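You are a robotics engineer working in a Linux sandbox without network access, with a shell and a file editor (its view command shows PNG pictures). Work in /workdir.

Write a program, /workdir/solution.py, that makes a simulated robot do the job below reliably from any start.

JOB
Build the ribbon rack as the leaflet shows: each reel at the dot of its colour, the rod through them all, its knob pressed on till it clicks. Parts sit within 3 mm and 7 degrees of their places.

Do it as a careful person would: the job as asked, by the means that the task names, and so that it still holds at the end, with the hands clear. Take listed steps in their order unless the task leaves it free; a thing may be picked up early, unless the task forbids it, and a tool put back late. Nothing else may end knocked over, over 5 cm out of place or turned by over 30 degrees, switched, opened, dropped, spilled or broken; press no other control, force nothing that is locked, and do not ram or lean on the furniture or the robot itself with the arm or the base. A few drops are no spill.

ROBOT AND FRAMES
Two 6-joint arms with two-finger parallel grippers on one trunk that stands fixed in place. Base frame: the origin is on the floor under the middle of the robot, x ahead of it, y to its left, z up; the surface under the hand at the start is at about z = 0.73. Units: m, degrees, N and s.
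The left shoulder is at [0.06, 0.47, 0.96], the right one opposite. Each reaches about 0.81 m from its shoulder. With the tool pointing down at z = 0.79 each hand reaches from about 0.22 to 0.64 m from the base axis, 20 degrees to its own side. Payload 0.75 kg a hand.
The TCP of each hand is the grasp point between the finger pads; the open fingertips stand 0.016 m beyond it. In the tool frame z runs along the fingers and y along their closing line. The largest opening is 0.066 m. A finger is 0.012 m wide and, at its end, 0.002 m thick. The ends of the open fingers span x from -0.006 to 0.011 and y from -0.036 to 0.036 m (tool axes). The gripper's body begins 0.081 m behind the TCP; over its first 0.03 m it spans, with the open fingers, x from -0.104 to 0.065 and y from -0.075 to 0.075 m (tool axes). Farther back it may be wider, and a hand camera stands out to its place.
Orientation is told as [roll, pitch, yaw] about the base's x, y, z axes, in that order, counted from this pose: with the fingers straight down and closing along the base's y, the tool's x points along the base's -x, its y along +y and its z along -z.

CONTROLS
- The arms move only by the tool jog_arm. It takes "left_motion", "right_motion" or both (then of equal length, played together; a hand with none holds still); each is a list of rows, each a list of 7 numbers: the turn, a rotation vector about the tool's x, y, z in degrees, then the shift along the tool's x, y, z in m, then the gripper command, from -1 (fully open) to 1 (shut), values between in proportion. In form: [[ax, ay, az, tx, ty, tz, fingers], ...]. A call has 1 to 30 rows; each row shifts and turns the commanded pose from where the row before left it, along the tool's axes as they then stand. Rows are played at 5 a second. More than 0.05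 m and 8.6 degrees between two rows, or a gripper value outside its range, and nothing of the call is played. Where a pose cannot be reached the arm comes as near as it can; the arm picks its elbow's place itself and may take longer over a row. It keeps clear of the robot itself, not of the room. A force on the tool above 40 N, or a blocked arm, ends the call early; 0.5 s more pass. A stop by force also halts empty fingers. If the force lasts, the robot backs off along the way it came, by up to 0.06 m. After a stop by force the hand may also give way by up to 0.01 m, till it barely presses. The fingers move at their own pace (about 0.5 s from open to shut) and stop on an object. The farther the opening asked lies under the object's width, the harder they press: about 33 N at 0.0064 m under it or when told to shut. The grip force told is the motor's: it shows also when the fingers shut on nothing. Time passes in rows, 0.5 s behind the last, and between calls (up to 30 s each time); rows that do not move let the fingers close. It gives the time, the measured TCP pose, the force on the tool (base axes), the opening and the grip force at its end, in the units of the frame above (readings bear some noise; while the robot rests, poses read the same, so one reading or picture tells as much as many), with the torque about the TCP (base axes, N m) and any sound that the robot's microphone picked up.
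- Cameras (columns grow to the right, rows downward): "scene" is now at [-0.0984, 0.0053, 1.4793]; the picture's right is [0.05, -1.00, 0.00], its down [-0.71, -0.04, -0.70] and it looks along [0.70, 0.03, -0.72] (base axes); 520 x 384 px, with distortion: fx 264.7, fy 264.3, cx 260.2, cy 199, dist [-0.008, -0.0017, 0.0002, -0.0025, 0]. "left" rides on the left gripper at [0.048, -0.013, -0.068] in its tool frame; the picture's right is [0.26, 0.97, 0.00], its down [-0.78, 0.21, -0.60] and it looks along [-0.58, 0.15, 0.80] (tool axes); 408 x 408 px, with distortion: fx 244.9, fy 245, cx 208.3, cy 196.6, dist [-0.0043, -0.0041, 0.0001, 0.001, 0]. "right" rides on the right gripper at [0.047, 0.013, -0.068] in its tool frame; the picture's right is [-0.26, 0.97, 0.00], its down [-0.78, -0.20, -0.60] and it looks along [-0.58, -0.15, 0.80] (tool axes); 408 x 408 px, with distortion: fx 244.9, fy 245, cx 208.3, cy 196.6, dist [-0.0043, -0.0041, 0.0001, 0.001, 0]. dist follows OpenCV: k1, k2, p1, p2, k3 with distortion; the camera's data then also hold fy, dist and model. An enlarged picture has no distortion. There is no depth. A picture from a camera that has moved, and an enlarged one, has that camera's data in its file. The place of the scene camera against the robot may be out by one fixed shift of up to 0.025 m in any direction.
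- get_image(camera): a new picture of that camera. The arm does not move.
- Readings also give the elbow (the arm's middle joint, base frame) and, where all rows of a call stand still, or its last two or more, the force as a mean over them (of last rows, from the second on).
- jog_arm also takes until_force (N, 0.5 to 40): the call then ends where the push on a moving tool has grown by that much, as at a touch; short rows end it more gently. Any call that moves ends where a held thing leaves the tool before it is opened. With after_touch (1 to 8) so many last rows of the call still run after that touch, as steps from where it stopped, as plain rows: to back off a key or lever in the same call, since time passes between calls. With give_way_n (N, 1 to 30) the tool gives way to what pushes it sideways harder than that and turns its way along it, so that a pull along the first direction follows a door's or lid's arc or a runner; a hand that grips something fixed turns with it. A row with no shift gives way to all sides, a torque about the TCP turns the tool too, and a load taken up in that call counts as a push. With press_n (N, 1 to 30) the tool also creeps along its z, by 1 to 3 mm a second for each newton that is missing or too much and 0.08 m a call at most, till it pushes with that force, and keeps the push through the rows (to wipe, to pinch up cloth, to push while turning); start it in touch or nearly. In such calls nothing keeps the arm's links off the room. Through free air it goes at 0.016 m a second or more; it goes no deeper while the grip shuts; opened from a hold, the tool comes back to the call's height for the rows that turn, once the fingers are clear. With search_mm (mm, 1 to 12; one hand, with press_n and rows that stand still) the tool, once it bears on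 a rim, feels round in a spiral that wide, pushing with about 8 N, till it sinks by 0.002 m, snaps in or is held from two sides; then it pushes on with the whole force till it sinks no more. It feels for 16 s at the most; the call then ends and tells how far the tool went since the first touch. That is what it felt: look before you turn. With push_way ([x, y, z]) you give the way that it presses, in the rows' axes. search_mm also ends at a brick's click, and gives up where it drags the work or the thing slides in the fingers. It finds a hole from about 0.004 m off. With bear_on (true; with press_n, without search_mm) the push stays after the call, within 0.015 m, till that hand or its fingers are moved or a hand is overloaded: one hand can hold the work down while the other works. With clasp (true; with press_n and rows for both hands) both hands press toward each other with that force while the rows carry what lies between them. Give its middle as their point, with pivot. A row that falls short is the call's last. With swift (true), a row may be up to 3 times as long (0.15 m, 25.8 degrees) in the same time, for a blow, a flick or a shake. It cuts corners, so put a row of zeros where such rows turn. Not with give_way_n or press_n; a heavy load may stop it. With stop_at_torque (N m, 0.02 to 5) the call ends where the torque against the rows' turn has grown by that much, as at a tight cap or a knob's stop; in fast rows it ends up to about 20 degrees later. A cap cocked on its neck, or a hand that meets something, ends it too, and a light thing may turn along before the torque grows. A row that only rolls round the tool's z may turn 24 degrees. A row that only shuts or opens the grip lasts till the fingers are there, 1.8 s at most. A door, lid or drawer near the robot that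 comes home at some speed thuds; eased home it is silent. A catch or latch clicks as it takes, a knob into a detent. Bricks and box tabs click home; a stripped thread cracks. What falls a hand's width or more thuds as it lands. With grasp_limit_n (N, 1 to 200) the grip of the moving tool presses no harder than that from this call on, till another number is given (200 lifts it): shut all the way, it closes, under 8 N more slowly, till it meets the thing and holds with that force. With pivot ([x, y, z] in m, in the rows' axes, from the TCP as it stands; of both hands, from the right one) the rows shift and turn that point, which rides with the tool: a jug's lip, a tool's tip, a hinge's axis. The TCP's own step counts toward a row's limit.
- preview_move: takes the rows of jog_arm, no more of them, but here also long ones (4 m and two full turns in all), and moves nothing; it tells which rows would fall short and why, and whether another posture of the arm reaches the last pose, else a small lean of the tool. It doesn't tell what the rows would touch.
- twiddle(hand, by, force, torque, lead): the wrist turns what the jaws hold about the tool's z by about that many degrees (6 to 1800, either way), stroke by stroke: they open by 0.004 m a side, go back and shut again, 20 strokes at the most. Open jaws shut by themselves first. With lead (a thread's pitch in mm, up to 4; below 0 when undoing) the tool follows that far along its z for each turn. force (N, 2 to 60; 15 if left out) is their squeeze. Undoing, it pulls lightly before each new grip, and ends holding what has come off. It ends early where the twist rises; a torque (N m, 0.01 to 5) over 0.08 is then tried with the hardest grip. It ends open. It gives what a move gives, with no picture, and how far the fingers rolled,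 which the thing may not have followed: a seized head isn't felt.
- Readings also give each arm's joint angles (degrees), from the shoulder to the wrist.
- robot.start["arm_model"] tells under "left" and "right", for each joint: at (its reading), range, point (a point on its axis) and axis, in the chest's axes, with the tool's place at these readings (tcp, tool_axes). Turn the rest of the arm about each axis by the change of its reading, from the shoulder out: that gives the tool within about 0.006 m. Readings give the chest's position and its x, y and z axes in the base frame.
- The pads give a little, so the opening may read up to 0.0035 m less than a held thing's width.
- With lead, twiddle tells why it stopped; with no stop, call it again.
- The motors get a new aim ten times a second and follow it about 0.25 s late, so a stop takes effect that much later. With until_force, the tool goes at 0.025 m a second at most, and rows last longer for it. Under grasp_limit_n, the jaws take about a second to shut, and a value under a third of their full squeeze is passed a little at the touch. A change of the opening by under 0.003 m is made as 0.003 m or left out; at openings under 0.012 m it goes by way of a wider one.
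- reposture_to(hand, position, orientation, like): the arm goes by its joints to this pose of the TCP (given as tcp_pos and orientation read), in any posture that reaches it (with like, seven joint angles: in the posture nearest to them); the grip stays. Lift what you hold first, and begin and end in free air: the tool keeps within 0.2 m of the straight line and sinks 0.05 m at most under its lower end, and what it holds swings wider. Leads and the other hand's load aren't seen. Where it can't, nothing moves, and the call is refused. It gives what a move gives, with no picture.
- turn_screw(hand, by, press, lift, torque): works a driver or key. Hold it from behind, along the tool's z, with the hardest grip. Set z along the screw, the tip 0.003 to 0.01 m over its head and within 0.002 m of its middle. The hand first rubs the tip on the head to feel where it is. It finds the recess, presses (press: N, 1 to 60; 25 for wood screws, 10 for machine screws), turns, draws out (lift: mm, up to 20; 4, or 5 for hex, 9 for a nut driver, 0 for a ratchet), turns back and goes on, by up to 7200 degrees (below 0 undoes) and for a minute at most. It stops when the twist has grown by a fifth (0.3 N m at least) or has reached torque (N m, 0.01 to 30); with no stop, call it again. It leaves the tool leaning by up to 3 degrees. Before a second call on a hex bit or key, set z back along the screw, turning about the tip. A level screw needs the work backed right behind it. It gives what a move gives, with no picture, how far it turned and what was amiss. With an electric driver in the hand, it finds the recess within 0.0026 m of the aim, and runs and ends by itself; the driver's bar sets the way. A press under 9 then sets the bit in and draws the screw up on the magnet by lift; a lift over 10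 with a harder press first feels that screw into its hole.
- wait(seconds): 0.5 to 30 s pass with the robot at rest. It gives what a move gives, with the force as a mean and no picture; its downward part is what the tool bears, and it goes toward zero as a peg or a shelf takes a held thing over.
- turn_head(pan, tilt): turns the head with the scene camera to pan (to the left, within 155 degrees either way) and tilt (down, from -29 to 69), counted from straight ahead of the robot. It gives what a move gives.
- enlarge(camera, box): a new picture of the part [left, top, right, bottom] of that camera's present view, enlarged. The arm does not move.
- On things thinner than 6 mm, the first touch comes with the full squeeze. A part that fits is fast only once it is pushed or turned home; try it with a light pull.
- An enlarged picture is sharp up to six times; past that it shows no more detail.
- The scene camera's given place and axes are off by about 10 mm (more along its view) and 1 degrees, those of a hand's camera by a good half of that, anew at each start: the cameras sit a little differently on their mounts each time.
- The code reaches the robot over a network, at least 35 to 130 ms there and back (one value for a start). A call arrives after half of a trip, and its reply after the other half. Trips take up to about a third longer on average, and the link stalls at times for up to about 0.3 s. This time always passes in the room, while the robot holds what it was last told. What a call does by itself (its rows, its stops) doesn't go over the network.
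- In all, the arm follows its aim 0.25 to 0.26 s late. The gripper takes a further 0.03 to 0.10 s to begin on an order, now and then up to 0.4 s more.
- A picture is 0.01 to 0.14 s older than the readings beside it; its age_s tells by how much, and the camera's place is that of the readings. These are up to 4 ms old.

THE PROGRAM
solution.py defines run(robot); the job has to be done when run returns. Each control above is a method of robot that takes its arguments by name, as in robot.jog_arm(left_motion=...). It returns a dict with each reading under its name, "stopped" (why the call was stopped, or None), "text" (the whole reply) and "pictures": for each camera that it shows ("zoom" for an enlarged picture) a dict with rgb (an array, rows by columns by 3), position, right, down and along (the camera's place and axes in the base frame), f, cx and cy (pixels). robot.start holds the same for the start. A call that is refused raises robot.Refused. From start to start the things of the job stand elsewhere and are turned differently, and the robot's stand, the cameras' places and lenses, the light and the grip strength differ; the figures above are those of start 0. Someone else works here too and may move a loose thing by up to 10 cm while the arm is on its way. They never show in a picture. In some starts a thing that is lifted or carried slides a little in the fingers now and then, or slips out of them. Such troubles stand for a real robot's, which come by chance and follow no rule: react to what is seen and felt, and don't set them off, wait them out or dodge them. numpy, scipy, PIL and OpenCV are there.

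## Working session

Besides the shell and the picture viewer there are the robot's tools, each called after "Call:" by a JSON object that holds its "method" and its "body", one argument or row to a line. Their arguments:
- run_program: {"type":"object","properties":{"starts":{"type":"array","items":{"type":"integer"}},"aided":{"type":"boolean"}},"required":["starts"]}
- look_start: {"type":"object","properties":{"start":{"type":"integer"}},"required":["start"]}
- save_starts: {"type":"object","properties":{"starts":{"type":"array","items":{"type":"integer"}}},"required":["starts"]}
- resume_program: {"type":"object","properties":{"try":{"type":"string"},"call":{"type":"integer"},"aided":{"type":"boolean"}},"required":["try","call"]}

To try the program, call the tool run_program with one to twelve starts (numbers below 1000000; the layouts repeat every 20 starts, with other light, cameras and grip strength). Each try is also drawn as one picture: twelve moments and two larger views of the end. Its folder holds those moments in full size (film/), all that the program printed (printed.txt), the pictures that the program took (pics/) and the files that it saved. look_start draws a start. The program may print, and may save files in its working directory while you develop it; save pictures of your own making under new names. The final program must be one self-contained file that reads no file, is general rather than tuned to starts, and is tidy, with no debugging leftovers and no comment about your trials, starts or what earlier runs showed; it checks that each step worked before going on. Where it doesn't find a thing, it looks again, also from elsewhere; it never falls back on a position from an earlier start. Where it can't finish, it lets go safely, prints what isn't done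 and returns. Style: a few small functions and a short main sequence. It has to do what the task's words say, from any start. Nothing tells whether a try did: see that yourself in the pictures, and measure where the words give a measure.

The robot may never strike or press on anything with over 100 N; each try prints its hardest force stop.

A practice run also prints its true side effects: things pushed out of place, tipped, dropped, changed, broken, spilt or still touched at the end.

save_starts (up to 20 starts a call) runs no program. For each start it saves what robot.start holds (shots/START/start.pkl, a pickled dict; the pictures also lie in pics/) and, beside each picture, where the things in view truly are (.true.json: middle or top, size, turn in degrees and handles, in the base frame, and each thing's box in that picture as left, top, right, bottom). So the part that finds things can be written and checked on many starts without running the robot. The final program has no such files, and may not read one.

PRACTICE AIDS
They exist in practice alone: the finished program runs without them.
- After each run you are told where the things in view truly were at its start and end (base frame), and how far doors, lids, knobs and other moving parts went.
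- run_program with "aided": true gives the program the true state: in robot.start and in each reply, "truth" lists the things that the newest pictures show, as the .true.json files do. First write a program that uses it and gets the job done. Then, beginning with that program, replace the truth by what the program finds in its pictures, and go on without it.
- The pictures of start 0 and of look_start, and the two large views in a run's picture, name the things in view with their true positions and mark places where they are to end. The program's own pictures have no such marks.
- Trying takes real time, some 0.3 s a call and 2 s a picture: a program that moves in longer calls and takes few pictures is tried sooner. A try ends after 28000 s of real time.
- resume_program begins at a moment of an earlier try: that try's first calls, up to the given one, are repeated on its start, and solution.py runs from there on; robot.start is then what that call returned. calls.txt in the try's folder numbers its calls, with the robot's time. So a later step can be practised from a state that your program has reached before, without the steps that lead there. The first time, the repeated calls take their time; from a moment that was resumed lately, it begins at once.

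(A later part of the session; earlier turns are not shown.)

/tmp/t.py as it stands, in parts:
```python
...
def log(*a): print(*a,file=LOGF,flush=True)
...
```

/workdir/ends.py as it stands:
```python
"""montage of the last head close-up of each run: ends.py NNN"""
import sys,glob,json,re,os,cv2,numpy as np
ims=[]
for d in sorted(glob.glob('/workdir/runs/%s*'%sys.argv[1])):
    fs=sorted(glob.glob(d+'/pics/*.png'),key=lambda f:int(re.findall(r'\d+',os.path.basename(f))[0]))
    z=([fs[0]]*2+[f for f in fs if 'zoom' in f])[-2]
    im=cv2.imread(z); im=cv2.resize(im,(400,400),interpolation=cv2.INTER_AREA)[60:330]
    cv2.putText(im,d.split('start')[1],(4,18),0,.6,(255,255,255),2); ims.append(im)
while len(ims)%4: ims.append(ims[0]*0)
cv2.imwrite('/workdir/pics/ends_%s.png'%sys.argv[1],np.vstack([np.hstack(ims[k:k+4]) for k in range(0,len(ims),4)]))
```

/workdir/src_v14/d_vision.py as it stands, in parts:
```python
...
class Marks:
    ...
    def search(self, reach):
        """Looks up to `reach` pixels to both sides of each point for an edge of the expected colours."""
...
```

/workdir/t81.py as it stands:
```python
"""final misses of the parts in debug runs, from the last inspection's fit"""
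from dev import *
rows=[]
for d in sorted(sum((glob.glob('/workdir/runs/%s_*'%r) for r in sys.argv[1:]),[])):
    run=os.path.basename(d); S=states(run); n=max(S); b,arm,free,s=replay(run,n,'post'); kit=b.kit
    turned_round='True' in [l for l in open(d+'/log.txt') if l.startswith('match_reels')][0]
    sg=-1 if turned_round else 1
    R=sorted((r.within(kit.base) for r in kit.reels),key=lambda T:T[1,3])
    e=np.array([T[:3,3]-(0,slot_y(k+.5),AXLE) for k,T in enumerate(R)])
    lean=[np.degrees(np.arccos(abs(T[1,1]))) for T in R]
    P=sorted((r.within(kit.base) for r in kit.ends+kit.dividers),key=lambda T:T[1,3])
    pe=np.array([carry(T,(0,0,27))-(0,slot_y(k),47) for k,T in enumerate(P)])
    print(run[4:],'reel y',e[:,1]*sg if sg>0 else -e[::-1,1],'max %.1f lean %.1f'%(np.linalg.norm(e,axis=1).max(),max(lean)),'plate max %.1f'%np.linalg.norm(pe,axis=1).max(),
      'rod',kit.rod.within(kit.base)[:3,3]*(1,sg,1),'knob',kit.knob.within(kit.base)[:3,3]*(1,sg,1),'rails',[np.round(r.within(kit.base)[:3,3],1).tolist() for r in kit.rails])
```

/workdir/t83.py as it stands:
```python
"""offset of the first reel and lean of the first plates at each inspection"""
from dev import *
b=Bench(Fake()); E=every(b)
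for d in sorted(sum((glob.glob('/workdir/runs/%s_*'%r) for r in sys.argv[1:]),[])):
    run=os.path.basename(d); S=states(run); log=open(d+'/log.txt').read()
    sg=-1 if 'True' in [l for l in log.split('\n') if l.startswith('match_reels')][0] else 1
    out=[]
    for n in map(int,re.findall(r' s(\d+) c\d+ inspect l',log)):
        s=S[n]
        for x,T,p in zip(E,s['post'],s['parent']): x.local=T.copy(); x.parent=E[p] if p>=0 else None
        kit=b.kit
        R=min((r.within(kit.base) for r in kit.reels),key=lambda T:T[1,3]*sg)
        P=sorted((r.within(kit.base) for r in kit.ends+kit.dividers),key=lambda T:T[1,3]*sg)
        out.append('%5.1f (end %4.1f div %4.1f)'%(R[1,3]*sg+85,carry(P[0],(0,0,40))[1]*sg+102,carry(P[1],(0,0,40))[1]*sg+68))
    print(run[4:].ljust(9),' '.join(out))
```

```bash
cd /workdir && python3 t83.py 078 | cut -c1-170; python3 t81.py 078 | cut -c1-110; grep -E '^!!|Traceback' runs/078_*/log.txt | cut -c1-160; grep -c 'heard: snap' runs/078_*/log.txt | tr '\n' ' '; cat runs/078_*/printed.txt | wc -c; python3 ends.py 078
```

```text
start620    0.5 (end  0.6 div -0.0)   0.7 (end  0.0 div  0.1)   2.4 (end -0.1 div  0.5)   2.4 (end  0.1 div  0.2)
start621    0.3 (end  0.3 div -0.0)   0.3 (end  0.3 div -0.0)   0.3 (end  0.0 div  0.3)   1.3 (end  1.6 div -0.0)   1.2 (end  0.2 div -0.0)
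start622   -0.4 (end  0.3 div -0.3)   0.2 (end  0.1 div  0.2)   1.4 (end  0.2 div -0.4)   1.6 (end  0.2 div -0.4)
start623    1.1 (end  0.0 div  0.2)   1.2 (end  0.0 div  0.3)   1.0 (end -0.1 div  0.2)   1.5 (end  0.1 div  0.5)   1.5 (end -0.2 div  0.1)
start624    0.7 (end  0.6 div  0.0)   0.7 (end  0.0 div -0.6)   1.1 (end  0.3 div -0.3)   1.1 (end  0.5 div -0.4)
start625    0.0 (end  0.5 div -0.4)  -0.3 (end -0.0 div -0.1)   0.4 (end -0.1 div -0.2)   0.2 (end -0.1 div  1.2)
start626   -0.8 (end  0.2 div -0.0)  -0.6 (end  0.0 div -0.2)  -0.2 (end  0.4 div  0.2)  -0.1 (end  0.3 div  0.1)
start627   -0.1 (end  0.6 div  0.2)   0.3 (end  0.0 div -0.1)   1.3 (end  1.9 div  0.2)   1.3 (end  0.2 div -0.0)
start628    0.8 (end  0.3 div  0.1)   0.9 (end  0.1 div  0.2)   1.2 (end  0.4 div  0.1)   1.2 (end  0.5 div -0.0)
start629    0.2 (end  0.4 div  0.0)   0.3 (end  0.4 div  0.3)   1.0 (end  0.0 div -0.2)   1.1 (end  0.1 div -0.3)
start631   -0.5 (end  0.4 div -0.1)   0.3 (end -0.1 div  0.2)   1.1 (end  1.6 div -0.1)   1.1 (end  0.4 div  0.1)
start639   -1.5 (end  0.3 div -0.0)  -1.6 (end  0.3 div  0.0)  -1.0 (end  0.3 div -0.3)  -0.1 (end  1.0 div -0.2)   0.5 (end  0.4 div  0.1)
start620 reel y [ 2.43 -1.11  1.13 -0.36  0.72  1.25] max 2.6 lean 0.3 plate max 0.9 rod [-0.14 -1.31 60.09] k
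start621 reel y [1.16 1.98 0.29 0.35 0.77 0.39] max 2.1 lean 1.1 plate max 0.7 rod [ 0.63 -0.98 59.46] knob [ 
start622 reel y [ 1.64 -1.46 -0.66 -0.32  0.04 -0.83] max 1.7 lean 0.3 plate max 0.8 rod [-0.12 -1.1  59.95] k
start623 reel y [ 1.54 -0.32 -1.06 -0.27  0.27  0.03] max 1.7 lean 1.8 plate max 0.7 rod [ 0.33 -1.54 58.8 ] k
start624 reel y [ 1.13  0.66 -0.28  1.22  0.57  1.33] max 1.6 lean 0.5 plate max 0.7 rod [ 0.49 -1.16 60.59] k
start625 reel y [ 0.24  0.64  0.09 -0.18 -0.17  1.22] max 1.6 lean 3.3 plate max 1.4 rod [-0.34 -1.34 59.92] k
start626 reel y [-0.14  0.97 -0.35  0.14 -0.62  0.53] max 1.1 lean 1.4 plate max 0.7 rod [ 0.41 -1.02 59.4 ] k
start627 reel y [ 1.33  0.26 -1.69 -0.89  0.77  1.69] max 1.9 lean 0.6 plate max 0.8 rod [ 0.02 -1.13 60.33] k
start628 reel y [ 1.21 -1.14 -1.23 -1.44  0.28  0.43] max 1.6 lean 0.5 plate max 0.8 rod [ 0.33 -1.6  60.44] k
start629 reel y [ 1.07 -0.8  -1.63 -1.15  0.58  0.26] max 1.9 lean 0.5 plate max 0.8 rod [ 0.24 -1.07 59.65] k
start631 reel y [ 1.08 -0.25 -0.11  2.17 -1.74  0.49] max 2.3 lean 0.3 plate max 0.6 rod [ 0.68 -1.12 59.83] k
start639 reel y [ 0.54  0.35 -0.32 -0.99 -0.21  0.97] max 1.3 lean 0.7 plate max 0.7 rod [ 0.71 -1.3  59.62] k
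runs/078_start620/log.txt:1 runs/078_start621/log.txt:1 runs/078_start622/log.txt:1 runs/078_start623/log.txt:1 runs/078_start624/log.txt:1 runs/078_start625/log.txt:1 runs/078_start626/log.txt:1 runs/078_start627/log.txt:1 runs/078_start628/log.txt:1 runs/078_start629/log.txt:1 runs/078_start631/log.txt:1 runs/078_start639/log.txt:1 0
```

```bash
cd /workdir && cat > t85.py <<'E'
import glob,re,sys,numpy as np
np.set_printoptions(precision=2,suppress=True,linewidth=170)
for r in sys.argv[1:]:
    rows={}
    for f in sorted(glob.glob('/workdir/runs/%s_*/log.txt'%r)):
        L=open(f).read().split('\n'); goal=None; sg=-1 if 'True' in [l for l in L if l.startswith('match_reels')][0] else 1
        for i,l in enumerate(L):
            if l.startswith('plan') and 'reel' in l and '-> base' in l: goal=float(re.search(r'-> base \[(.*?)\]',l).group(1).split()[1]); arm=l.split()[6]
            if l.startswith('put') and "'reel'" in l and goal is not None:
                prev=[p for p in L[max(0,i-6):i] if ' lower_reel ' in p or ' seated ' in p or ' attempt ' in p]
                m=[[float(x) for x in re.search(r'miss \[(.*)\]',p).group(1).split()] for p in prev]
                if len(m)<3 or 'lower_reel' not in prev[-2]: continue
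                fin=[float(x) for x in re.search(r'array\(\[(.*?)\]',l).group(1).split(',')]
                rows.setdefault((sg,goal,arm),[]).append([m[-2][1],m[-1][1],fin[1]])
    print(r)
    for k in sorted(rows):
        if abs(k[1])>80: a=np.array(rows[k]); print('  ',k,len(a),a.mean(0),a.std(0))
E
python3 t85.py 066 069 076 078
```

```text
066
   (-1, -85.0, 'left') 1 [-0.8 -0.1 -0.6] [0. 0. 0.]
   (-1, -85.0, 'right') 1 [-0.4  0.5  0.4] [0. 0. 0.]
   (-1, 85.0, 'left') 5 [0.32 0.22 0.  ] [1.33 0.69 0.92]
   (1, -85.0, 'left') 4 [ 1.12 -0.3  -0.4 ] [0.68 0.88 0.87]
   (1, -85.0, 'right') 6 [0.3  0.1  0.08] [0.7  0.53 0.47]
   (1, 85.0, 'left') 10 [-0.02  0.15  0.17] [1.04 0.92 0.88]
069
   (-1, -85.0, 'left') 1 [ 1.7 -0.8 -0.9] [0. 0. 0.]
   (-1, -85.0, 'right') 1 [0.3 1.  1. ] [0. 0. 0.]
   (-1, 85.0, 'left') 5 [-0.14 -0.92 -1.32] [0.8  0.6  0.39]
   (1, -85.0, 'left') 6 [ 0.5  -0.25 -0.23] [0.61 0.56 0.57]
   (1, -85.0, 'right') 4 [ 0.47 -0.33 -0.4 ] [0.13 0.16 0.17]
   (1, 85.0, 'left') 12 [ 0.03 -0.07 -0.03] [0.83 0.68 0.7 ]
076
   (-1, -85.0, 'left') 2 [-0.1  -0.5  -0.65] [0.2  0.4  0.45]
   (-1, -85.0, 'right') 1 [0.1 0.3 0.2] [0. 0. 0.]
   (-1, 85.0, 'left') 5 [-0.18  0.08  0.12] [0.89 0.85 0.68]
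   (1, -85.0, 'left') 5 [ 0.66  0.16 -0.28] [1.05 0.72 0.73]
   (1, -85.0, 'right') 4 [-0.07  0.5   0.48] [0.69 0.71 1.  ]
   (1, 85.0, 'left') 10 [ 0.03 -0.25 -0.31] [1.26 0.66 0.63]
078
   (-1, -85.0, 'left') 2 [ 0.   -0.45 -0.7 ] [0.2  0.05 0.2 ]
   (-1, -85.0, 'right') 1 [-1.2  0.  -0.1] [0. 0. 0.]
   (-1, 85.0, 'left') 5 [0.4  0.36 0.2 ] [0.77 0.63 0.95]
   (1, -85.0, 'left') 4 [0.3 0.  0.4] [1.06 0.52 0.67]
   (1, -85.0, 'right') 5 [ 0.52 -0.12 -0.26] [1.22 0.42 0.54]
   (1, 85.0, 'left') 11 [-0.23  0.53  0.61] [0.97 0.79 0.8 ]
```

View /workdir/pics/ends_078.png

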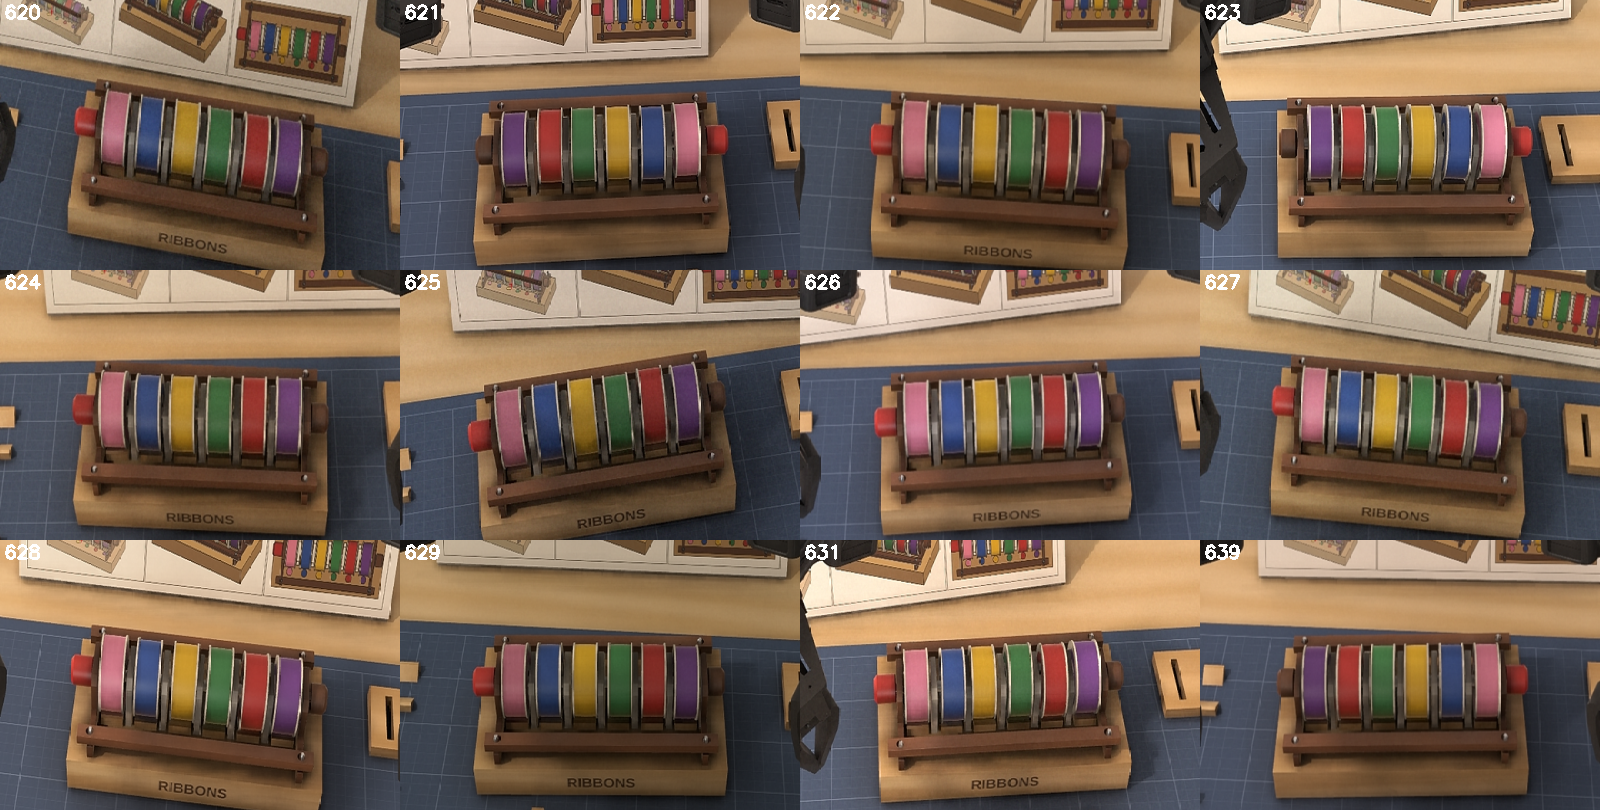

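```bash
cd /workdir && cp src_v14/h_moves.py src/h_moves.py && ./build.sh && cmp solution.py clean_077.py && echo restored
```

```text
restored
```

Call:
{"method": "run_program", "body": {
  "starts": [640,641,643,644,645,646,647,648,649,651,652,659]
}}

```text
start 640: the program ran to its end; ended at 1236 s after 951 calls; force stops 0; side effects: none; picture: runs/079_start640/film.png
truly, at the start (base frame, m): ribbon rack base middle [0.581, 0.029, 0.759], turned -94.0 degrees; rack end middle [0.402, -0.253, 0.766], turned -90.0 degrees; rack end middle [0.401, -0.343, 0.766], turned -90.0 degrees; rack divider middle [0.567, -0.204, 0.766], turned -90.0 degrees; rack divider middle [0.567, -0.252, 0.766], turned -90.0 degrees; rack divider middle [0.566, -0.3, 0.766], turned -90.0 degrees; rack divider middle [0.566, -0.348, 0.766], turned -90.0 degrees; rack divider middle [0.566, -0.396, 0.766], turned -90.0 degrees; ribbon reel middle [0.435, 0.302, 0.767], turned 0.0 degrees; ribbon reel middle [0.56, 0.226, 0.767], turned 0.0 degrees; ribbon reel middle [0.436, 0.377, 0.767], turned 0.0 degrees; ribbon reel middle [0.561, 0.376, 0.767], turned 0.0 degrees; ribbon reel middle [0.435, 0.227, 0.767], turned 0.0 degrees; ribbon reel middle [0.56, 0.301, 0.767], turned 0.0 degrees; reel rod middle [0.423, -0.004, 0.755], turned 180.0 degrees; guide rail middle [0.376, -0.003, 0.75], turned -90.0 degrees
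truly, at the end (base frame, m): ribbon rack base middle [0.534, 0.014, 0.759], turned -90.0 degrees; rack end middle [0.534, 0.116, 0.786], turned -90.0 degrees; rack end middle [0.534, -0.088, 0.786], turned 90.0 degrees; rack divider middle [0.534, 0.082, 0.786], turned -90.0 degrees; rack divider middle [0.534, 0.048, 0.786], turned -90.0 degrees; rack divider middle [0.534, 0.014, 0.786], turned -90.0 degrees; rack divider middle [0.534, -0.02, 0.786], turned -90.0 degrees; rack divider middle [0.534, -0.054, 0.786], turned -90.0 degrees; ribbon reel middle [0.534, 0.099, 0.799], turned 0.0 degrees; ribbon reel middle [0.535, 0.064, 0.799], turned 0.0 degrees; ribbon reel middle [0.535, 0.03, 0.799], turned 0.0 degrees; ribbon reel middle [0.535, -0.005, 0.799], turned 0.0 degrees; ribbon reel middle [0.533, -0.037, 0.799], turned 0.0 degrees; ribbon reel middle [0.535, -0.072, 0.799], turned 1.0 degrees; reel rod middle [0.533, 0.013, 0.798], turned 180.0 degrees; guide rail middle [0.585, 0.013, 0.787], turned -90.0 degrees

start 641: the program ran to its end; ended at 1403 s after 1138 calls; force stops 0; side effects: none; picture: runs/079_start641/film.png
truly, at the start (base frame, m): ribbon rack base middle [0.501, 0.017, 0.759], turned 76.0 degrees; rack end middle [0.346, -0.265, 0.766], turned -90.0 degrees; rack end middle [0.346, -0.355, 0.766], turned -90.0 degrees; rack divider middle [0.51, -0.214, 0.766], turned -90.0 degrees; rack divider middle [0.511, -0.262, 0.766], turned -90.0 degrees; rack divider middle [0.511, -0.31, 0.766], turned -90.0 degrees; rack divider middle [0.511, -0.358, 0.766], turned -90.0 degrees; rack divider middle [0.511, -0.406, 0.766], turned -90.0 degrees; ribbon reel middle [0.373, 0.29, 0.767], turned 0.0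 degrees; ribbon reel middle [0.498, 0.216, 0.767], turned 0.0 degrees; ribbon reel middle [0.373, 0.365, 0.767], turned 0.0 degrees; ribbon reel middle [0.498, 0.366, 0.767], turned 0.0 degrees; ribbon reel middle [0.373, 0.215, 0.767], turned 0.0 degrees; ribbon reel middle [0.498, 0.291, 0.767], turned 0.0 degrees; reel rod middle [0.364, -0.016, 0.755], turned -180.0 degrees; guide rail middle [0.317, -0.015, 0.75], turned -90.0 degrees
truly, at the end (base frame, m): ribbon rack base middle [0.462, -0.006, 0.759], turned 90.0 degrees; rack end middle [0.462, 0.096, 0.786], turned -90.0 degrees; rack end middle [0.462, -0.108, 0.786], turned -90.0 degrees; rack divider middle [0.463, 0.062, 0.786], turned -90.0 degrees; rack divider middle [0.463, 0.028, 0.786], turned -90.0 degrees; rack divider middle [0.462, -0.006, 0.786], turned -90.0 degrees; rack divider middle [0.462, -0.04, 0.786], turned -90.0 degrees; rack divider middle [0.462, -0.074, 0.786], turned -90.0 degrees; ribbon reel middle [0.462, -0.091, 0.799], turned 0.0 degrees; ribbon reel middle [0.461, -0.058, 0.799], turned 0.0 degrees; ribbon reel middle [0.463, -0.023, 0.799], turned -180.0 degrees; ribbon reel middle [0.463, 0.011, 0.799], turned 0.0 degrees; ribbon reel middle [0.463, 0.045, 0.799], turned 0.0 degrees; ribbon reel middle [0.462, 0.078, 0.799], turned 0.0 degrees; reel rod middle [0.463, -0.005, 0.798], turned 180.0 degrees; guide rail middle [0.513, -0.005, 0.787], turned -90.0 degrees

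start 643: the program ran to its end; ended at 1328 s after 1106 calls; force stops 0; side effects: none; picture: runs/079_start643/film.png
truly, at the start (base frame, m): ribbon rack base middle [0.547, -0.148, 0.759], turned 88.0 degrees; rack end middle [0.392, -0.369, 0.766], turned -90.0 degrees; rack end middle [0.392, -0.459, 0.766], turned -90.0 degrees; rack divider middle [0.557, -0.319, 0.766], turned -90.0 degrees; rack divider middle [0.557, -0.367, 0.766], turned -90.0 degrees; rack divider middle [0.557, -0.415, 0.766], turned -90.0 degrees; rack divider middle [0.557, -0.463, 0.766], turned -90.0 degrees; rack divider middle [0.557, -0.511, 0.766], turned -90.0 degrees; ribbon reel middle [0.422, 0.186, 0.767], turned 0.0 degrees; ribbon reel middle [0.547, 0.111, 0.767], turned 0.0 degrees; ribbon reel middle [0.422, 0.261, 0.767], turned 0.0 degrees; ribbon reel middle [0.547, 0.261, 0.767], turned 0.0 degrees; ribbon reel middle [0.422, 0.111, 0.767], turned 0.0 degrees; ribbon reel middle [0.547, 0.186, 0.767], turned 0.0 degrees; reel rod middle [0.411, -0.12, 0.755], turned 180.0 degrees; guide rail middle [0.364, -0.119, 0.75], turned -90.0 degrees
truly, at the end (base frame, m): ribbon rack base middle [0.519, -0.134, 0.759], turned 89.0 degrees; rack end middle [0.521, -0.032, 0.786], turned -91.0 degrees; rack end middle [0.518, -0.236, 0.786], turned -92.0 degrees; rack divider middle [0.52, -0.066, 0.786], turned -91.0 degrees; rack divider middle [0.52, -0.1, 0.786], turned -91.0 degrees; rack divider middle [0.519, -0.134, 0.786], turned -91.0 degrees; rack divider middle [0.519, -0.168, 0.786], turned -91.0 degrees; rack divider middle [0.518, -0.202, 0.786], turned -91.0 degrees; ribbon reel middle [0.518, -0.218, 0.799], turned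 -1.0 degrees; ribbon reel middle [0.518, -0.184, 0.799], turned -3.0 degrees; ribbon reel middle [0.519, -0.151, 0.799], turned -1.0 degrees; ribbon reel middle [0.518, -0.118, 0.799], turned -1.0 degrees; ribbon reel middle [0.519, -0.082, 0.799], turned 179.0 degrees; ribbon reel middle [0.521, -0.051, 0.799], turned -1.0 degrees; reel rod middle [0.52, -0.133, 0.798], turned 179.0 degrees; guide rail middle [0.569, -0.135, 0.787], turned -91.0 degrees

start 644: the program ran to its end; ended at 1234 s after 936 calls; force stops 0; side effects: none; picture: runs/079_start644/film.png
truly, at the start (base frame, m): ribbon rack base middle [0.443, 0.024, 0.759], turned -99.0 degrees; rack end middle [0.31, -0.247, 0.766], turned -90.0 degrees; rack end middle [0.309, -0.337, 0.766], turned -90.0 degrees; rack divider middle [0.475, -0.198, 0.766], turned -90.0 degrees; rack divider middle [0.475, -0.246, 0.766], turned -90.0 degrees; rack divider middle [0.475, -0.294, 0.766], turned -90.0 degrees; rack divider middle [0.474, -0.342, 0.766], turned -90.0 degrees; rack divider middle [0.474, -0.39, 0.766], turned -90.0 degrees; ribbon reel middle [0.342, 0.308, 0.767], turned 0.0 degrees; ribbon reel middle [0.467, 0.232, 0.767], turned 0.0 degrees; ribbon reel middle [0.343, 0.383, 0.767], turned 0.0 degrees; ribbon reel middle [0.468, 0.382, 0.767], turned 0.0 degrees; ribbon reel middle [0.342, 0.233, 0.767], turned 0.0 degrees; ribbon reel middle [0.467, 0.307, 0.767], turned 0.0 degrees; reel rod middle [0.33, 0.002, 0.755], turned 180.0 degrees; guide rail middle [0.283, 0.003, 0.75], turned -90.0 degrees
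truly, at the end (base frame, m): ribbon rack base middle [0.434, 0.014, 0.759], turned -93.0 degrees; rack end middle [0.439, 0.116, 0.786], turned 87.0 degrees; rack end middle [0.43, -0.088, 0.786], turned 87.0 degrees; rack divider middle [0.437, 0.083, 0.786], turned -93.0 degrees; rack divider middle [0.435, 0.048, 0.786], turned -92.0 degrees; rack divider middle [0.434, 0.014, 0.786], turned -93.0 degrees; rack divider middle [0.433, -0.019, 0.786], turned -93.0 degrees; rack divider middle [0.431, -0.054, 0.786], turned -92.0 degrees; ribbon reel middle [0.438, 0.099, 0.799], turned 178.0 degrees; ribbon reel middle [0.437, 0.063, 0.799], turned -3.0 degrees; ribbon reel middle [0.434, 0.032, 0.799], turned 177.0 degrees; ribbon reel middle [0.433, -0.003, 0.799], turned -3.0 degrees; ribbon reel middle [0.432, -0.037, 0.799], turned 177.0 degrees; ribbon reel middle [0.431, -0.069, 0.799], turned -3.0 degrees; reel rod middle [0.434, 0.013, 0.798], turned 178.0 degrees; guide rail middle [0.484, 0.012, 0.787], turned -92.0 degrees

start 645: the program ran to its end; ended at 1170 s after 938 calls; force stops 0; side effects: none; picture: runs/079_start645/film.png
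truly, at the start (base frame, m): ribbon rack base middle [0.524, 0.048, 0.759], turned -94.0 degrees; rack end middle [0.361, -0.269, 0.766], turned -88.0 degrees; rack end middle [0.364, -0.359, 0.766], turned -88.0 degrees; rack divider middle [0.524, -0.213, 0.766], turned -88.0 degrees; rack divider middle [0.525, -0.261, 0.766], turned -88.0 degrees; rack divider middle [0.527, -0.309, 0.766], turned -88.0 degrees; rack divider middle [0.529, -0.357, 0.766], turned -88.0 degrees; rack divider middle [0.531, -0.405, 0.766], turned -88.0 degrees; ribbon reel middle [0.37, 0.287, 0.767], turned 2.0 degrees; ribbon reel middle [0.497, 0.217, 0.767], turned 2.0 degrees; ribbon reel middle [0.367, 0.362, 0.767], turned 2.0 degrees; ribbon reel middle [0.492, 0.367, 0.767], turned 2.0 degrees; ribbon reel middle [0.372, 0.212, 0.767], turned 2.0 degrees; ribbon reel middle [0.495, 0.292, 0.767], turned 2.0 degrees; reel rod middle [0.371, -0.019, 0.755], turned -178.0 degrees; guide rail middle [0.324, -0.02, 0.75], turned -88.0 degrees
truly, at the end (base frame, m): ribbon rack base middle [0.486, 0.004, 0.759], turned -88.0 degrees; rack end middle [0.482, 0.106, 0.786], turned -88.0 degrees; rack end middle [0.49, -0.098, 0.786], turned -88.0 degrees; rack divider middle [0.483, 0.073, 0.786], turned -88.0 degrees; rack divider middle [0.485, 0.038, 0.786], turned -88.0 degrees; rack divider middle [0.486, 0.004, 0.786], turned -88.0 degrees; rack divider middle [0.487, -0.03, 0.786], turned -88.0 degrees; rack divider middle [0.489, -0.063, 0.786], turned -88.0 degrees; ribbon reel middle [0.484, 0.088, 0.799], turned -178.0 degrees; ribbon reel middle [0.485, 0.055, 0.799], turned 2.0 degrees; ribbon reel middle [0.486, 0.02, 0.799], turned -178.0 degrees; ribbon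 reel middle [0.487, -0.014, 0.799], turned 2.0 degrees; ribbon reel middle [0.487, -0.047, 0.799], turned 2.0 degrees; ribbon reel middle [0.49, -0.078, 0.799], turned 2.0 degrees; reel rod middle [0.485, 0.003, 0.798], turned -178.0 degrees; guide rail middle [0.536, 0.006, 0.787], turned -88.0 degrees

start 646: the program ran to its end; ended at 1173 s after 980 calls; force stops 0; side effects: none; picture: runs/079_start646/film.png
truly, at the start (base frame, m): ribbon rack base middle [0.488, -0.016, 0.759], turned -87.0 degrees; rack end middle [0.351, -0.306, 0.766], turned -91.0 degrees; rack end middle [0.349, -0.396, 0.766], turned -91.0 degrees; rack divider middle [0.517, -0.259, 0.766], turned -91.0 degrees; rack divider middle [0.516, -0.307, 0.766], turned -91.0 degrees; rack divider middle [0.515, -0.355, 0.766], turned -91.0 degrees; rack divider middle [0.514, -0.403, 0.766], turned -91.0 degrees; rack divider middle [0.513, -0.451, 0.766], turned -91.0 degrees; ribbon reel middle [0.39, 0.249, 0.767], turned -1.0 degrees; ribbon reel middle [0.513, 0.172, 0.767], turned -1.0 degrees; ribbon reel middle [0.391, 0.324, 0.767], turned -1.0 degrees; ribbon reel middle [0.516, 0.322, 0.767], turned -1.0 degrees; ribbon reel middle [0.388, 0.174, 0.767], turned -1.0 degrees; ribbon reel middle [0.515, 0.247, 0.767], turned -1.0 degrees; reel rod middle [0.374, -0.057, 0.755], turned 179.0 degrees; guide rail middle [0.327, -0.055, 0.75], turned -91.0 degrees
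truly, at the end (base frame, m): ribbon rack base middle [0.478, -0.046, 0.759], turned -90.0 degrees; rack end middle [0.477, 0.056, 0.786], turned 90.0 degrees; rack end middle [0.479, -0.148, 0.786], turned -89.0 degrees; rack divider middle [0.478, 0.022, 0.786], turned -90.0 degrees; rack divider middle [0.478, -0.012, 0.786], turned -90.0 degrees; rack divider middle [0.479, -0.046, 0.786], turned -90.0 degrees; rack divider middle [0.479, -0.08, 0.786], turned -90.0 degrees; rack divider middle [0.479, -0.114, 0.786], turned -90.0 degrees; ribbon reel middle [0.478, 0.039, 0.799], turned 0.0 degrees; ribbon reel middle [0.479, 0.006, 0.799], turned 0.0 degrees; ribbon reel middle [0.477, -0.029, 0.799], turned 0.0 degrees; ribbon reel middle [0.478, -0.065, 0.799], turned 0.0 degrees; ribbon reel middle [0.48, -0.096, 0.799], turned 1.0 degrees; ribbon reel middle [0.479, -0.131, 0.799], turned 0.0 degrees; reel rod middle [0.478, -0.047, 0.798], turned -180.0 degrees; guide rail middle [0.527, -0.046, 0.787], turned -90.0 degrees

start 647: the program ran to its end; ended at 1150 s after 937 calls; force stops 0; side effects: none; picture: runs/079_start647/film.png
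truly, at the start (base frame, m): ribbon rack base middle [0.479, -0.061, 0.759], turned -90.0 degrees; rack end middle [0.353, -0.31, 0.766], turned -90.0 degrees; rack end middle [0.353, -0.4, 0.766], turned -90.0 degrees; rack divider middle [0.518, -0.261, 0.766], turned -90.0 degrees; rack divider middle [0.518, -0.309, 0.766], turned -90.0 degrees; rack divider middle [0.518, -0.357, 0.766], turned -90.0 degrees; rack divider middle [0.518, -0.405, 0.766], turned -90.0 degrees; rack divider middle [0.518, -0.453, 0.766], turned -90.0 degrees; ribbon reel middle [0.384, 0.245, 0.767], turned 0.0 degrees; ribbon reel middle [0.508, 0.169, 0.767], turned 0.0 degrees; ribbon reel middle [0.384, 0.32, 0.767], turned 0.0 degrees; ribbon reel middle [0.509, 0.319, 0.767], turned 0.0 degrees; ribbon reel middle [0.383, 0.17, 0.767], turned 0.0 degrees; ribbon reel middle [0.509, 0.244, 0.767], turned 0.0 degrees; reel rod middle [0.373, -0.061, 0.755], turned 180.0 degrees; guide rail middle [0.326, -0.06, 0.75], turned -90.0 degrees
truly, at the end (base frame, m): ribbon rack base middle [0.479, -0.061, 0.759], turned -90.0 degrees; rack end middle [0.479, 0.041, 0.786], turned -90.0 degrees; rack end middle [0.478, -0.163, 0.786], turned -90.0 degrees; rack divider middle [0.479, 0.008, 0.786], turned -90.0 degrees; rack divider middle [0.479, -0.027, 0.786], turned -90.0 degrees; rack divider middle [0.479, -0.061, 0.786], turned -90.0 degrees; rack divider middle [0.479, -0.094, 0.786], turned -90.0 degrees; rack divider middle [0.479, -0.129, 0.786], turned -90.0 degrees; ribbon reel middle [0.478, 0.025, 0.799], turned 0.0 degrees; ribbon reel middle [0.478, -0.01, 0.799], turned 0.0 degrees; ribbon reel middle [0.478, -0.043, 0.799], turned 0.0 degrees; ribbon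 reel middle [0.478, -0.079, 0.799], turned 0.0 degrees; ribbon reel middle [0.478, -0.111, 0.799], turned -1.0 degrees; ribbon reel middle [0.478, -0.144, 0.799], turned 0.0 degrees; reel rod middle [0.479, -0.062, 0.798], turned 180.0 degrees; guide rail middle [0.529, -0.06, 0.787], turned -91.0 degrees

start 648: the program ran to its end; ended at 1331 s after 1038 calls; force stops 0; side effects: none; picture: runs/079_start648/film.png
truly, at the start (base frame, m): ribbon rack base middle [0.53, -0.01, 0.759], turned -90.0 degrees; rack end middle [0.405, -0.26, 0.766], turned -90.0 degrees; rack end middle [0.405, -0.35, 0.766], turned -90.0 degrees; rack divider middle [0.57, -0.21, 0.766], turned -90.0 degrees; rack divider middle [0.57, -0.258, 0.766], turned -90.0 degrees; rack divider middle [0.57, -0.306, 0.766], turned -90.0 degrees; rack divider middle [0.57, -0.354, 0.766], turned -90.0 degrees; rack divider middle [0.57, -0.402, 0.766], turned -90.0 degrees; ribbon reel middle [0.434, 0.295, 0.767], turned 0.0 degrees; ribbon reel middle [0.559, 0.22, 0.767], turned 0.0 degrees; ribbon reel middle [0.434, 0.37, 0.767], turned 0.0 degrees; ribbon reel middle [0.559, 0.37, 0.767], turned 0.0 degrees; ribbon reel middle [0.434, 0.22, 0.767], turned 0.0 degrees; ribbon reel middle [0.559, 0.295, 0.767], turned 0.0 degrees; reel rod middle [0.424, -0.011, 0.755], turned -180.0 degrees; guide rail middle [0.377, -0.01, 0.75], turned -90.0 degrees
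truly, at the end (base frame, m): ribbon rack base middle [0.528, -0.009, 0.759], turned -90.0 degrees; rack end middle [0.527, 0.093, 0.786], turned -89.0 degrees; rack end middle [0.528, -0.111, 0.786], turned -89.0 degrees; rack divider middle [0.528, 0.059, 0.786], turned -90.0 degrees; rack divider middle [0.528, 0.025, 0.786], turned -90.0 degrees; rack divider middle [0.528, -0.009, 0.786], turned -90.0 degrees; rack divider middle [0.528, -0.043, 0.786], turned -90.0 degrees; rack divider middle [0.528, -0.077, 0.786], turned -90.0 degrees; ribbon reel middle [0.528, 0.076, 0.799], turned 0.0 degrees; ribbon reel middle [0.528, 0.042, 0.799], turned 0.0 degrees; ribbon reel middle [0.528, 0.007, 0.799], turned 0.0 degrees; ribbon reel middle [0.528, -0.025, 0.799], turned 0.0 degrees; ribbon reel middle [0.527, -0.06, 0.799], turned 0.0 degrees; ribbon reel middle [0.527, -0.092, 0.799], turned 0.0 degrees; reel rod middle [0.528, -0.01, 0.798], turned -179.0 degrees; guide rail middle [0.577, -0.009, 0.787], turned -89.0 degrees

start 649: the program ran to its end; ended at 1455 s after 1064 calls; force stops 0; side effects: none; picture: runs/079_start649/film.png
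truly, at the start (base frame, m): ribbon rack base middle [0.542, 0.099, 0.759], turned -74.0 degrees; rack end middle [0.408, -0.196, 0.766], turned -88.0 degrees; rack end middle [0.411, -0.285, 0.766], turned -88.0 degrees; rack divider middle [0.572, -0.141, 0.766], turned -88.0 degrees; rack divider middle [0.573, -0.189, 0.766], turned -88.0 degrees; rack divider middle [0.574, -0.237, 0.766], turned -88.0 degrees; rack divider middle [0.576, -0.285, 0.766], turned -88.0 degrees; rack divider middle [0.577, -0.333, 0.766], turned -88.0 degrees; ribbon reel middle [0.421, 0.36, 0.767], turned 2.0 degrees; ribbon reel middle [0.548, 0.289, 0.767], turned 2.0 degrees; ribbon reel middle [0.419, 0.435, 0.767], turned 2.0 degrees; ribbon reel middle [0.544, 0.439, 0.767], turned 2.0 degrees; ribbon reel middle [0.424, 0.285, 0.767], turned 2.0 degrees; ribbon reel middle [0.546, 0.364, 0.767], turned 2.0 degrees; reel rod middle [0.42, 0.054, 0.755], turned -178.0 degrees; guide rail middle [0.373, 0.054, 0.75], turned -88.0 degrees
truly, at the end (base frame, m): ribbon rack base middle [0.519, 0.073, 0.759], turned -86.0 degrees; rack end middle [0.511, 0.174, 0.786], turned -85.0 degrees; rack end middle [0.526, -0.029, 0.786], turned 95.0 degrees; rack divider middle [0.514, 0.14, 0.786], turned -85.0 degrees; rack divider middle [0.516, 0.106, 0.786], turned -86.0 degrees; rack divider middle [0.519, 0.072, 0.786], turned -85.0 degrees; rack divider middle [0.522, 0.039, 0.786], turned -85.0 degrees; rack divider middle [0.524, 0.005, 0.786], turned -85.0 degrees; ribbon reel middle [0.513, 0.157, 0.799], turned -176.0 degrees; ribbon reel middle [0.514, 0.124, 0.799], turned 4.0 degrees; ribbon reel middle [0.518, 0.089, 0.799], turned -175.0 degrees; ribbon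 reel middle [0.521, 0.057, 0.799], turned 4.0 degrees; ribbon reel middle [0.522, 0.02, 0.799], turned 4.0 degrees; ribbon reel middle [0.526, -0.011, 0.799], turned 4.0 degrees; reel rod middle [0.519, 0.071, 0.798], turned -176.0 degrees; guide rail middle [0.568, 0.076, 0.787], turned -86.0 degrees

start 651: the program ran to its end; ended at 1141 s after 954 calls; force stops 0; side effects: none; picture: runs/079_start651/film.png
truly, at the start (base frame, m): ribbon rack base middle [0.531, -0.115, 0.759], turned -91.0 degrees; rack end middle [0.4, -0.362, 0.766], turned -91.0 degrees; rack end middle [0.398, -0.452, 0.766], turned -91.0 degrees; rack divider middle [0.566, -0.315, 0.766], turned -91.0 degrees; rack divider middle [0.565, -0.363, 0.766], turned -91.0 degrees; rack divider middle [0.564, -0.411, 0.766], turned -91.0 degrees; rack divider middle [0.563, -0.459, 0.766], turned -91.0 degrees; rack divider middle [0.562, -0.507, 0.766], turned -91.0 degrees; ribbon reel middle [0.442, 0.193, 0.767], turned -1.0 degrees; ribbon reel middle [0.565, 0.115, 0.767], turned -1.0 degrees; ribbon reel middle [0.444, 0.268, 0.767], turned -1.0 degrees; ribbon reel middle [0.569, 0.265, 0.767], turned -1.0 degrees; ribbon reel middle [0.44, 0.118, 0.767], turned -1.0 degrees; ribbon reel middle [0.567, 0.19, 0.767], turned -1.0 degrees; reel rod middle [0.425, -0.113, 0.755], turned 179.0 degrees; guide rail middle [0.378, -0.111, 0.75], turned -91.0 degrees
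truly, at the end (base frame, m): ribbon rack base middle [0.53, -0.114, 0.759], turned -91.0 degrees; rack end middle [0.532, -0.012, 0.786], turned -92.0 degrees; rack end middle [0.528, -0.216, 0.786], turned -91.0 degrees; rack divider middle [0.532, -0.046, 0.786], turned -91.0 degrees; rack divider middle [0.532, -0.08, 0.786], turned -91.0 degrees; rack divider middle [0.531, -0.114, 0.786], turned -91.0 degrees; rack divider middle [0.53, -0.148, 0.786], turned -91.0 degrees; rack divider middle [0.529, -0.183, 0.786], turned -91.0 degrees; ribbon reel middle [0.533, -0.031, 0.799], turned -1.0 degrees; ribbon reel middle [0.532, -0.063, 0.799], turned -2.0 degrees; ribbon reel middle [0.531, -0.098, 0.799], turned -1.0 degrees; ribbon reel middle [0.53, -0.131, 0.799], turned -1.0 degrees; ribbon reel middle [0.53, -0.165, 0.799], turned 179.0 degrees; ribbon reel middle [0.53, -0.198, 0.799], turned 179.0 degrees; reel rod middle [0.53, -0.115, 0.798], turned 179.0 degrees; guide rail middle [0.581, -0.116, 0.787], turned -91.0 degrees

start 652: the program ran to its end; ended at 1284 s after 1000 calls; force stops 0; side effects: none; picture: runs/079_start652/film.png
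truly, at the start (base frame, m): ribbon rack base middle [0.504, 0.027, 0.759], turned -102.0 degrees; rack end middle [0.34, -0.226, 0.766], turned -91.0 degrees; rack end middle [0.338, -0.316, 0.766], turned -91.0 degrees; rack divider middle [0.505, -0.178, 0.766], turned -91.0 degrees; rack divider middle [0.505, -0.226, 0.766], turned -91.0 degrees; rack divider middle [0.504, -0.274, 0.766], turned -91.0 degrees; rack divider middle [0.503, -0.322, 0.766], turned -91.0 degrees; rack divider middle [0.502, -0.37, 0.766], turned -91.0 degrees; ribbon reel middle [0.377, 0.329, 0.767], turned -1.0 degrees; ribbon reel middle [0.501, 0.252, 0.767], turned -1.0 degrees; ribbon reel middle [0.379, 0.404, 0.767], turned -1.0 degrees; ribbon reel middle [0.504, 0.402, 0.767], turned -1.0 degrees; ribbon reel middle [0.376, 0.254, 0.767], turned -1.0 degrees; ribbon reel middle [0.502, 0.327, 0.767], turned -1.0 degrees; reel rod middle [0.362, 0.023, 0.755], turned 179.0 degrees; guide rail middle [0.315, 0.025, 0.75], turned -91.0 degrees
truly, at the end (base frame, m): ribbon rack base middle [0.468, 0.029, 0.759], turned -94.0 degrees; rack end middle [0.474, 0.131, 0.786], turned -94.0 degrees; rack end middle [0.462, -0.073, 0.786], turned 86.0 degrees; rack divider middle [0.472, 0.097, 0.786], turned -94.0 degrees; rack divider middle [0.47, 0.063, 0.786], turned -93.0 degrees; rack divider middle [0.469, 0.029, 0.786], turned -93.0 degrees; rack divider middle [0.467, -0.005, 0.786], turned -94.0 degrees; rack divider middle [0.465, -0.039, 0.786], turned -94.0 degrees; ribbon reel middle [0.473, 0.113, 0.799], turned 177.0 degrees; ribbon reel middle [0.472, 0.079, 0.799], turned -4.0 degrees; ribbon reel middle [0.469, 0.045, 0.799], turned 176.0 degrees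; ribbon reel middle [0.467, 0.01, 0.799], turned -4.0 degrees; ribbon reel middle [0.466, -0.022, 0.799], turned -3.0 degrees; ribbon reel middle [0.462, -0.056, 0.799], turned -4.0 degrees; reel rod middle [0.469, 0.028, 0.798], turned 177.0 degrees; guide rail middle [0.518, 0.026, 0.787], turned -93.0 degrees

start 659: the program ran to its end; ended at 1391 s after 1064 calls; force stops 0; side effects: none; picture: runs/079_start659/film.png
truly, at the start (base frame, m): ribbon rack base middle [0.549, 0.09, 0.759], turned 102.0 degrees; rack end middle [0.409, -0.196, 0.766], turned -89.0 degrees; rack end middle [0.41, -0.286, 0.766], turned -89.0 degrees; rack divider middle [0.573, -0.143, 0.766], turned -89.0 degrees; rack divider middle [0.573, -0.191, 0.766], turned -89.0 degrees; rack divider middle [0.574, -0.239, 0.766], turned -89.0 degrees; rack divider middle [0.575, -0.287, 0.766], turned -89.0 degrees; rack divider middle [0.575, -0.335, 0.766], turned -89.0 degrees; ribbon reel middle [0.431, 0.36, 0.767], turned 1.0 degrees; ribbon reel middle [0.557, 0.286, 0.767], turned 1.0 degrees; ribbon reel middle [0.43, 0.435, 0.767], turned 1.0 degrees; ribbon reel middle [0.555, 0.436, 0.767], turned 1.0 degrees; ribbon reel middle [0.432, 0.285, 0.767], turned 1.0 degrees; ribbon reel middle [0.556, 0.361, 0.767], turned 1.0 degrees; reel rod middle [0.424, 0.054, 0.755], turned -179.0 degrees; guide rail middle [0.377, 0.054, 0.75], turned -89.0 degrees
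truly, at the end (base frame, m): ribbon rack base middle [0.532, 0.075, 0.759], turned 95.0 degrees; rack end middle [0.522, 0.177, 0.786], turned -85.0 degrees; rack end middle [0.54, -0.027, 0.786], turned 95.0 degrees; rack divider middle [0.526, 0.143, 0.786], turned -85.0 degrees; rack divider middle [0.529, 0.109, 0.786], turned -85.0 degrees; rack divider middle [0.532, 0.076, 0.786], turned -85.0 degrees; rack divider middle [0.535, 0.042, 0.786], turned -85.0 degrees; rack divider middle [0.538, 0.008, 0.786], turned -85.0 degrees; ribbon reel middle [0.539, -0.011, 0.799], turned 5.0 degrees; ribbon reel middle [0.535, 0.024, 0.799], turned 5.0 degrees; ribbon reel middle [0.534, 0.057, 0.799], turned -175.0 degrees; ribbon reel middle [0.529, 0.092, 0.799], turned 5.0 degrees; ribbon reel middle [0.527, 0.125, 0.799], turned 5.0 degrees; ribbon reel middle [0.524, 0.16, 0.799], turned 5.0 degrees; reel rod middle [0.531, 0.077, 0.798], turned -175.0 degrees; guide rail middle [0.581, 0.079, 0.787], turned -85.0 degrees
```

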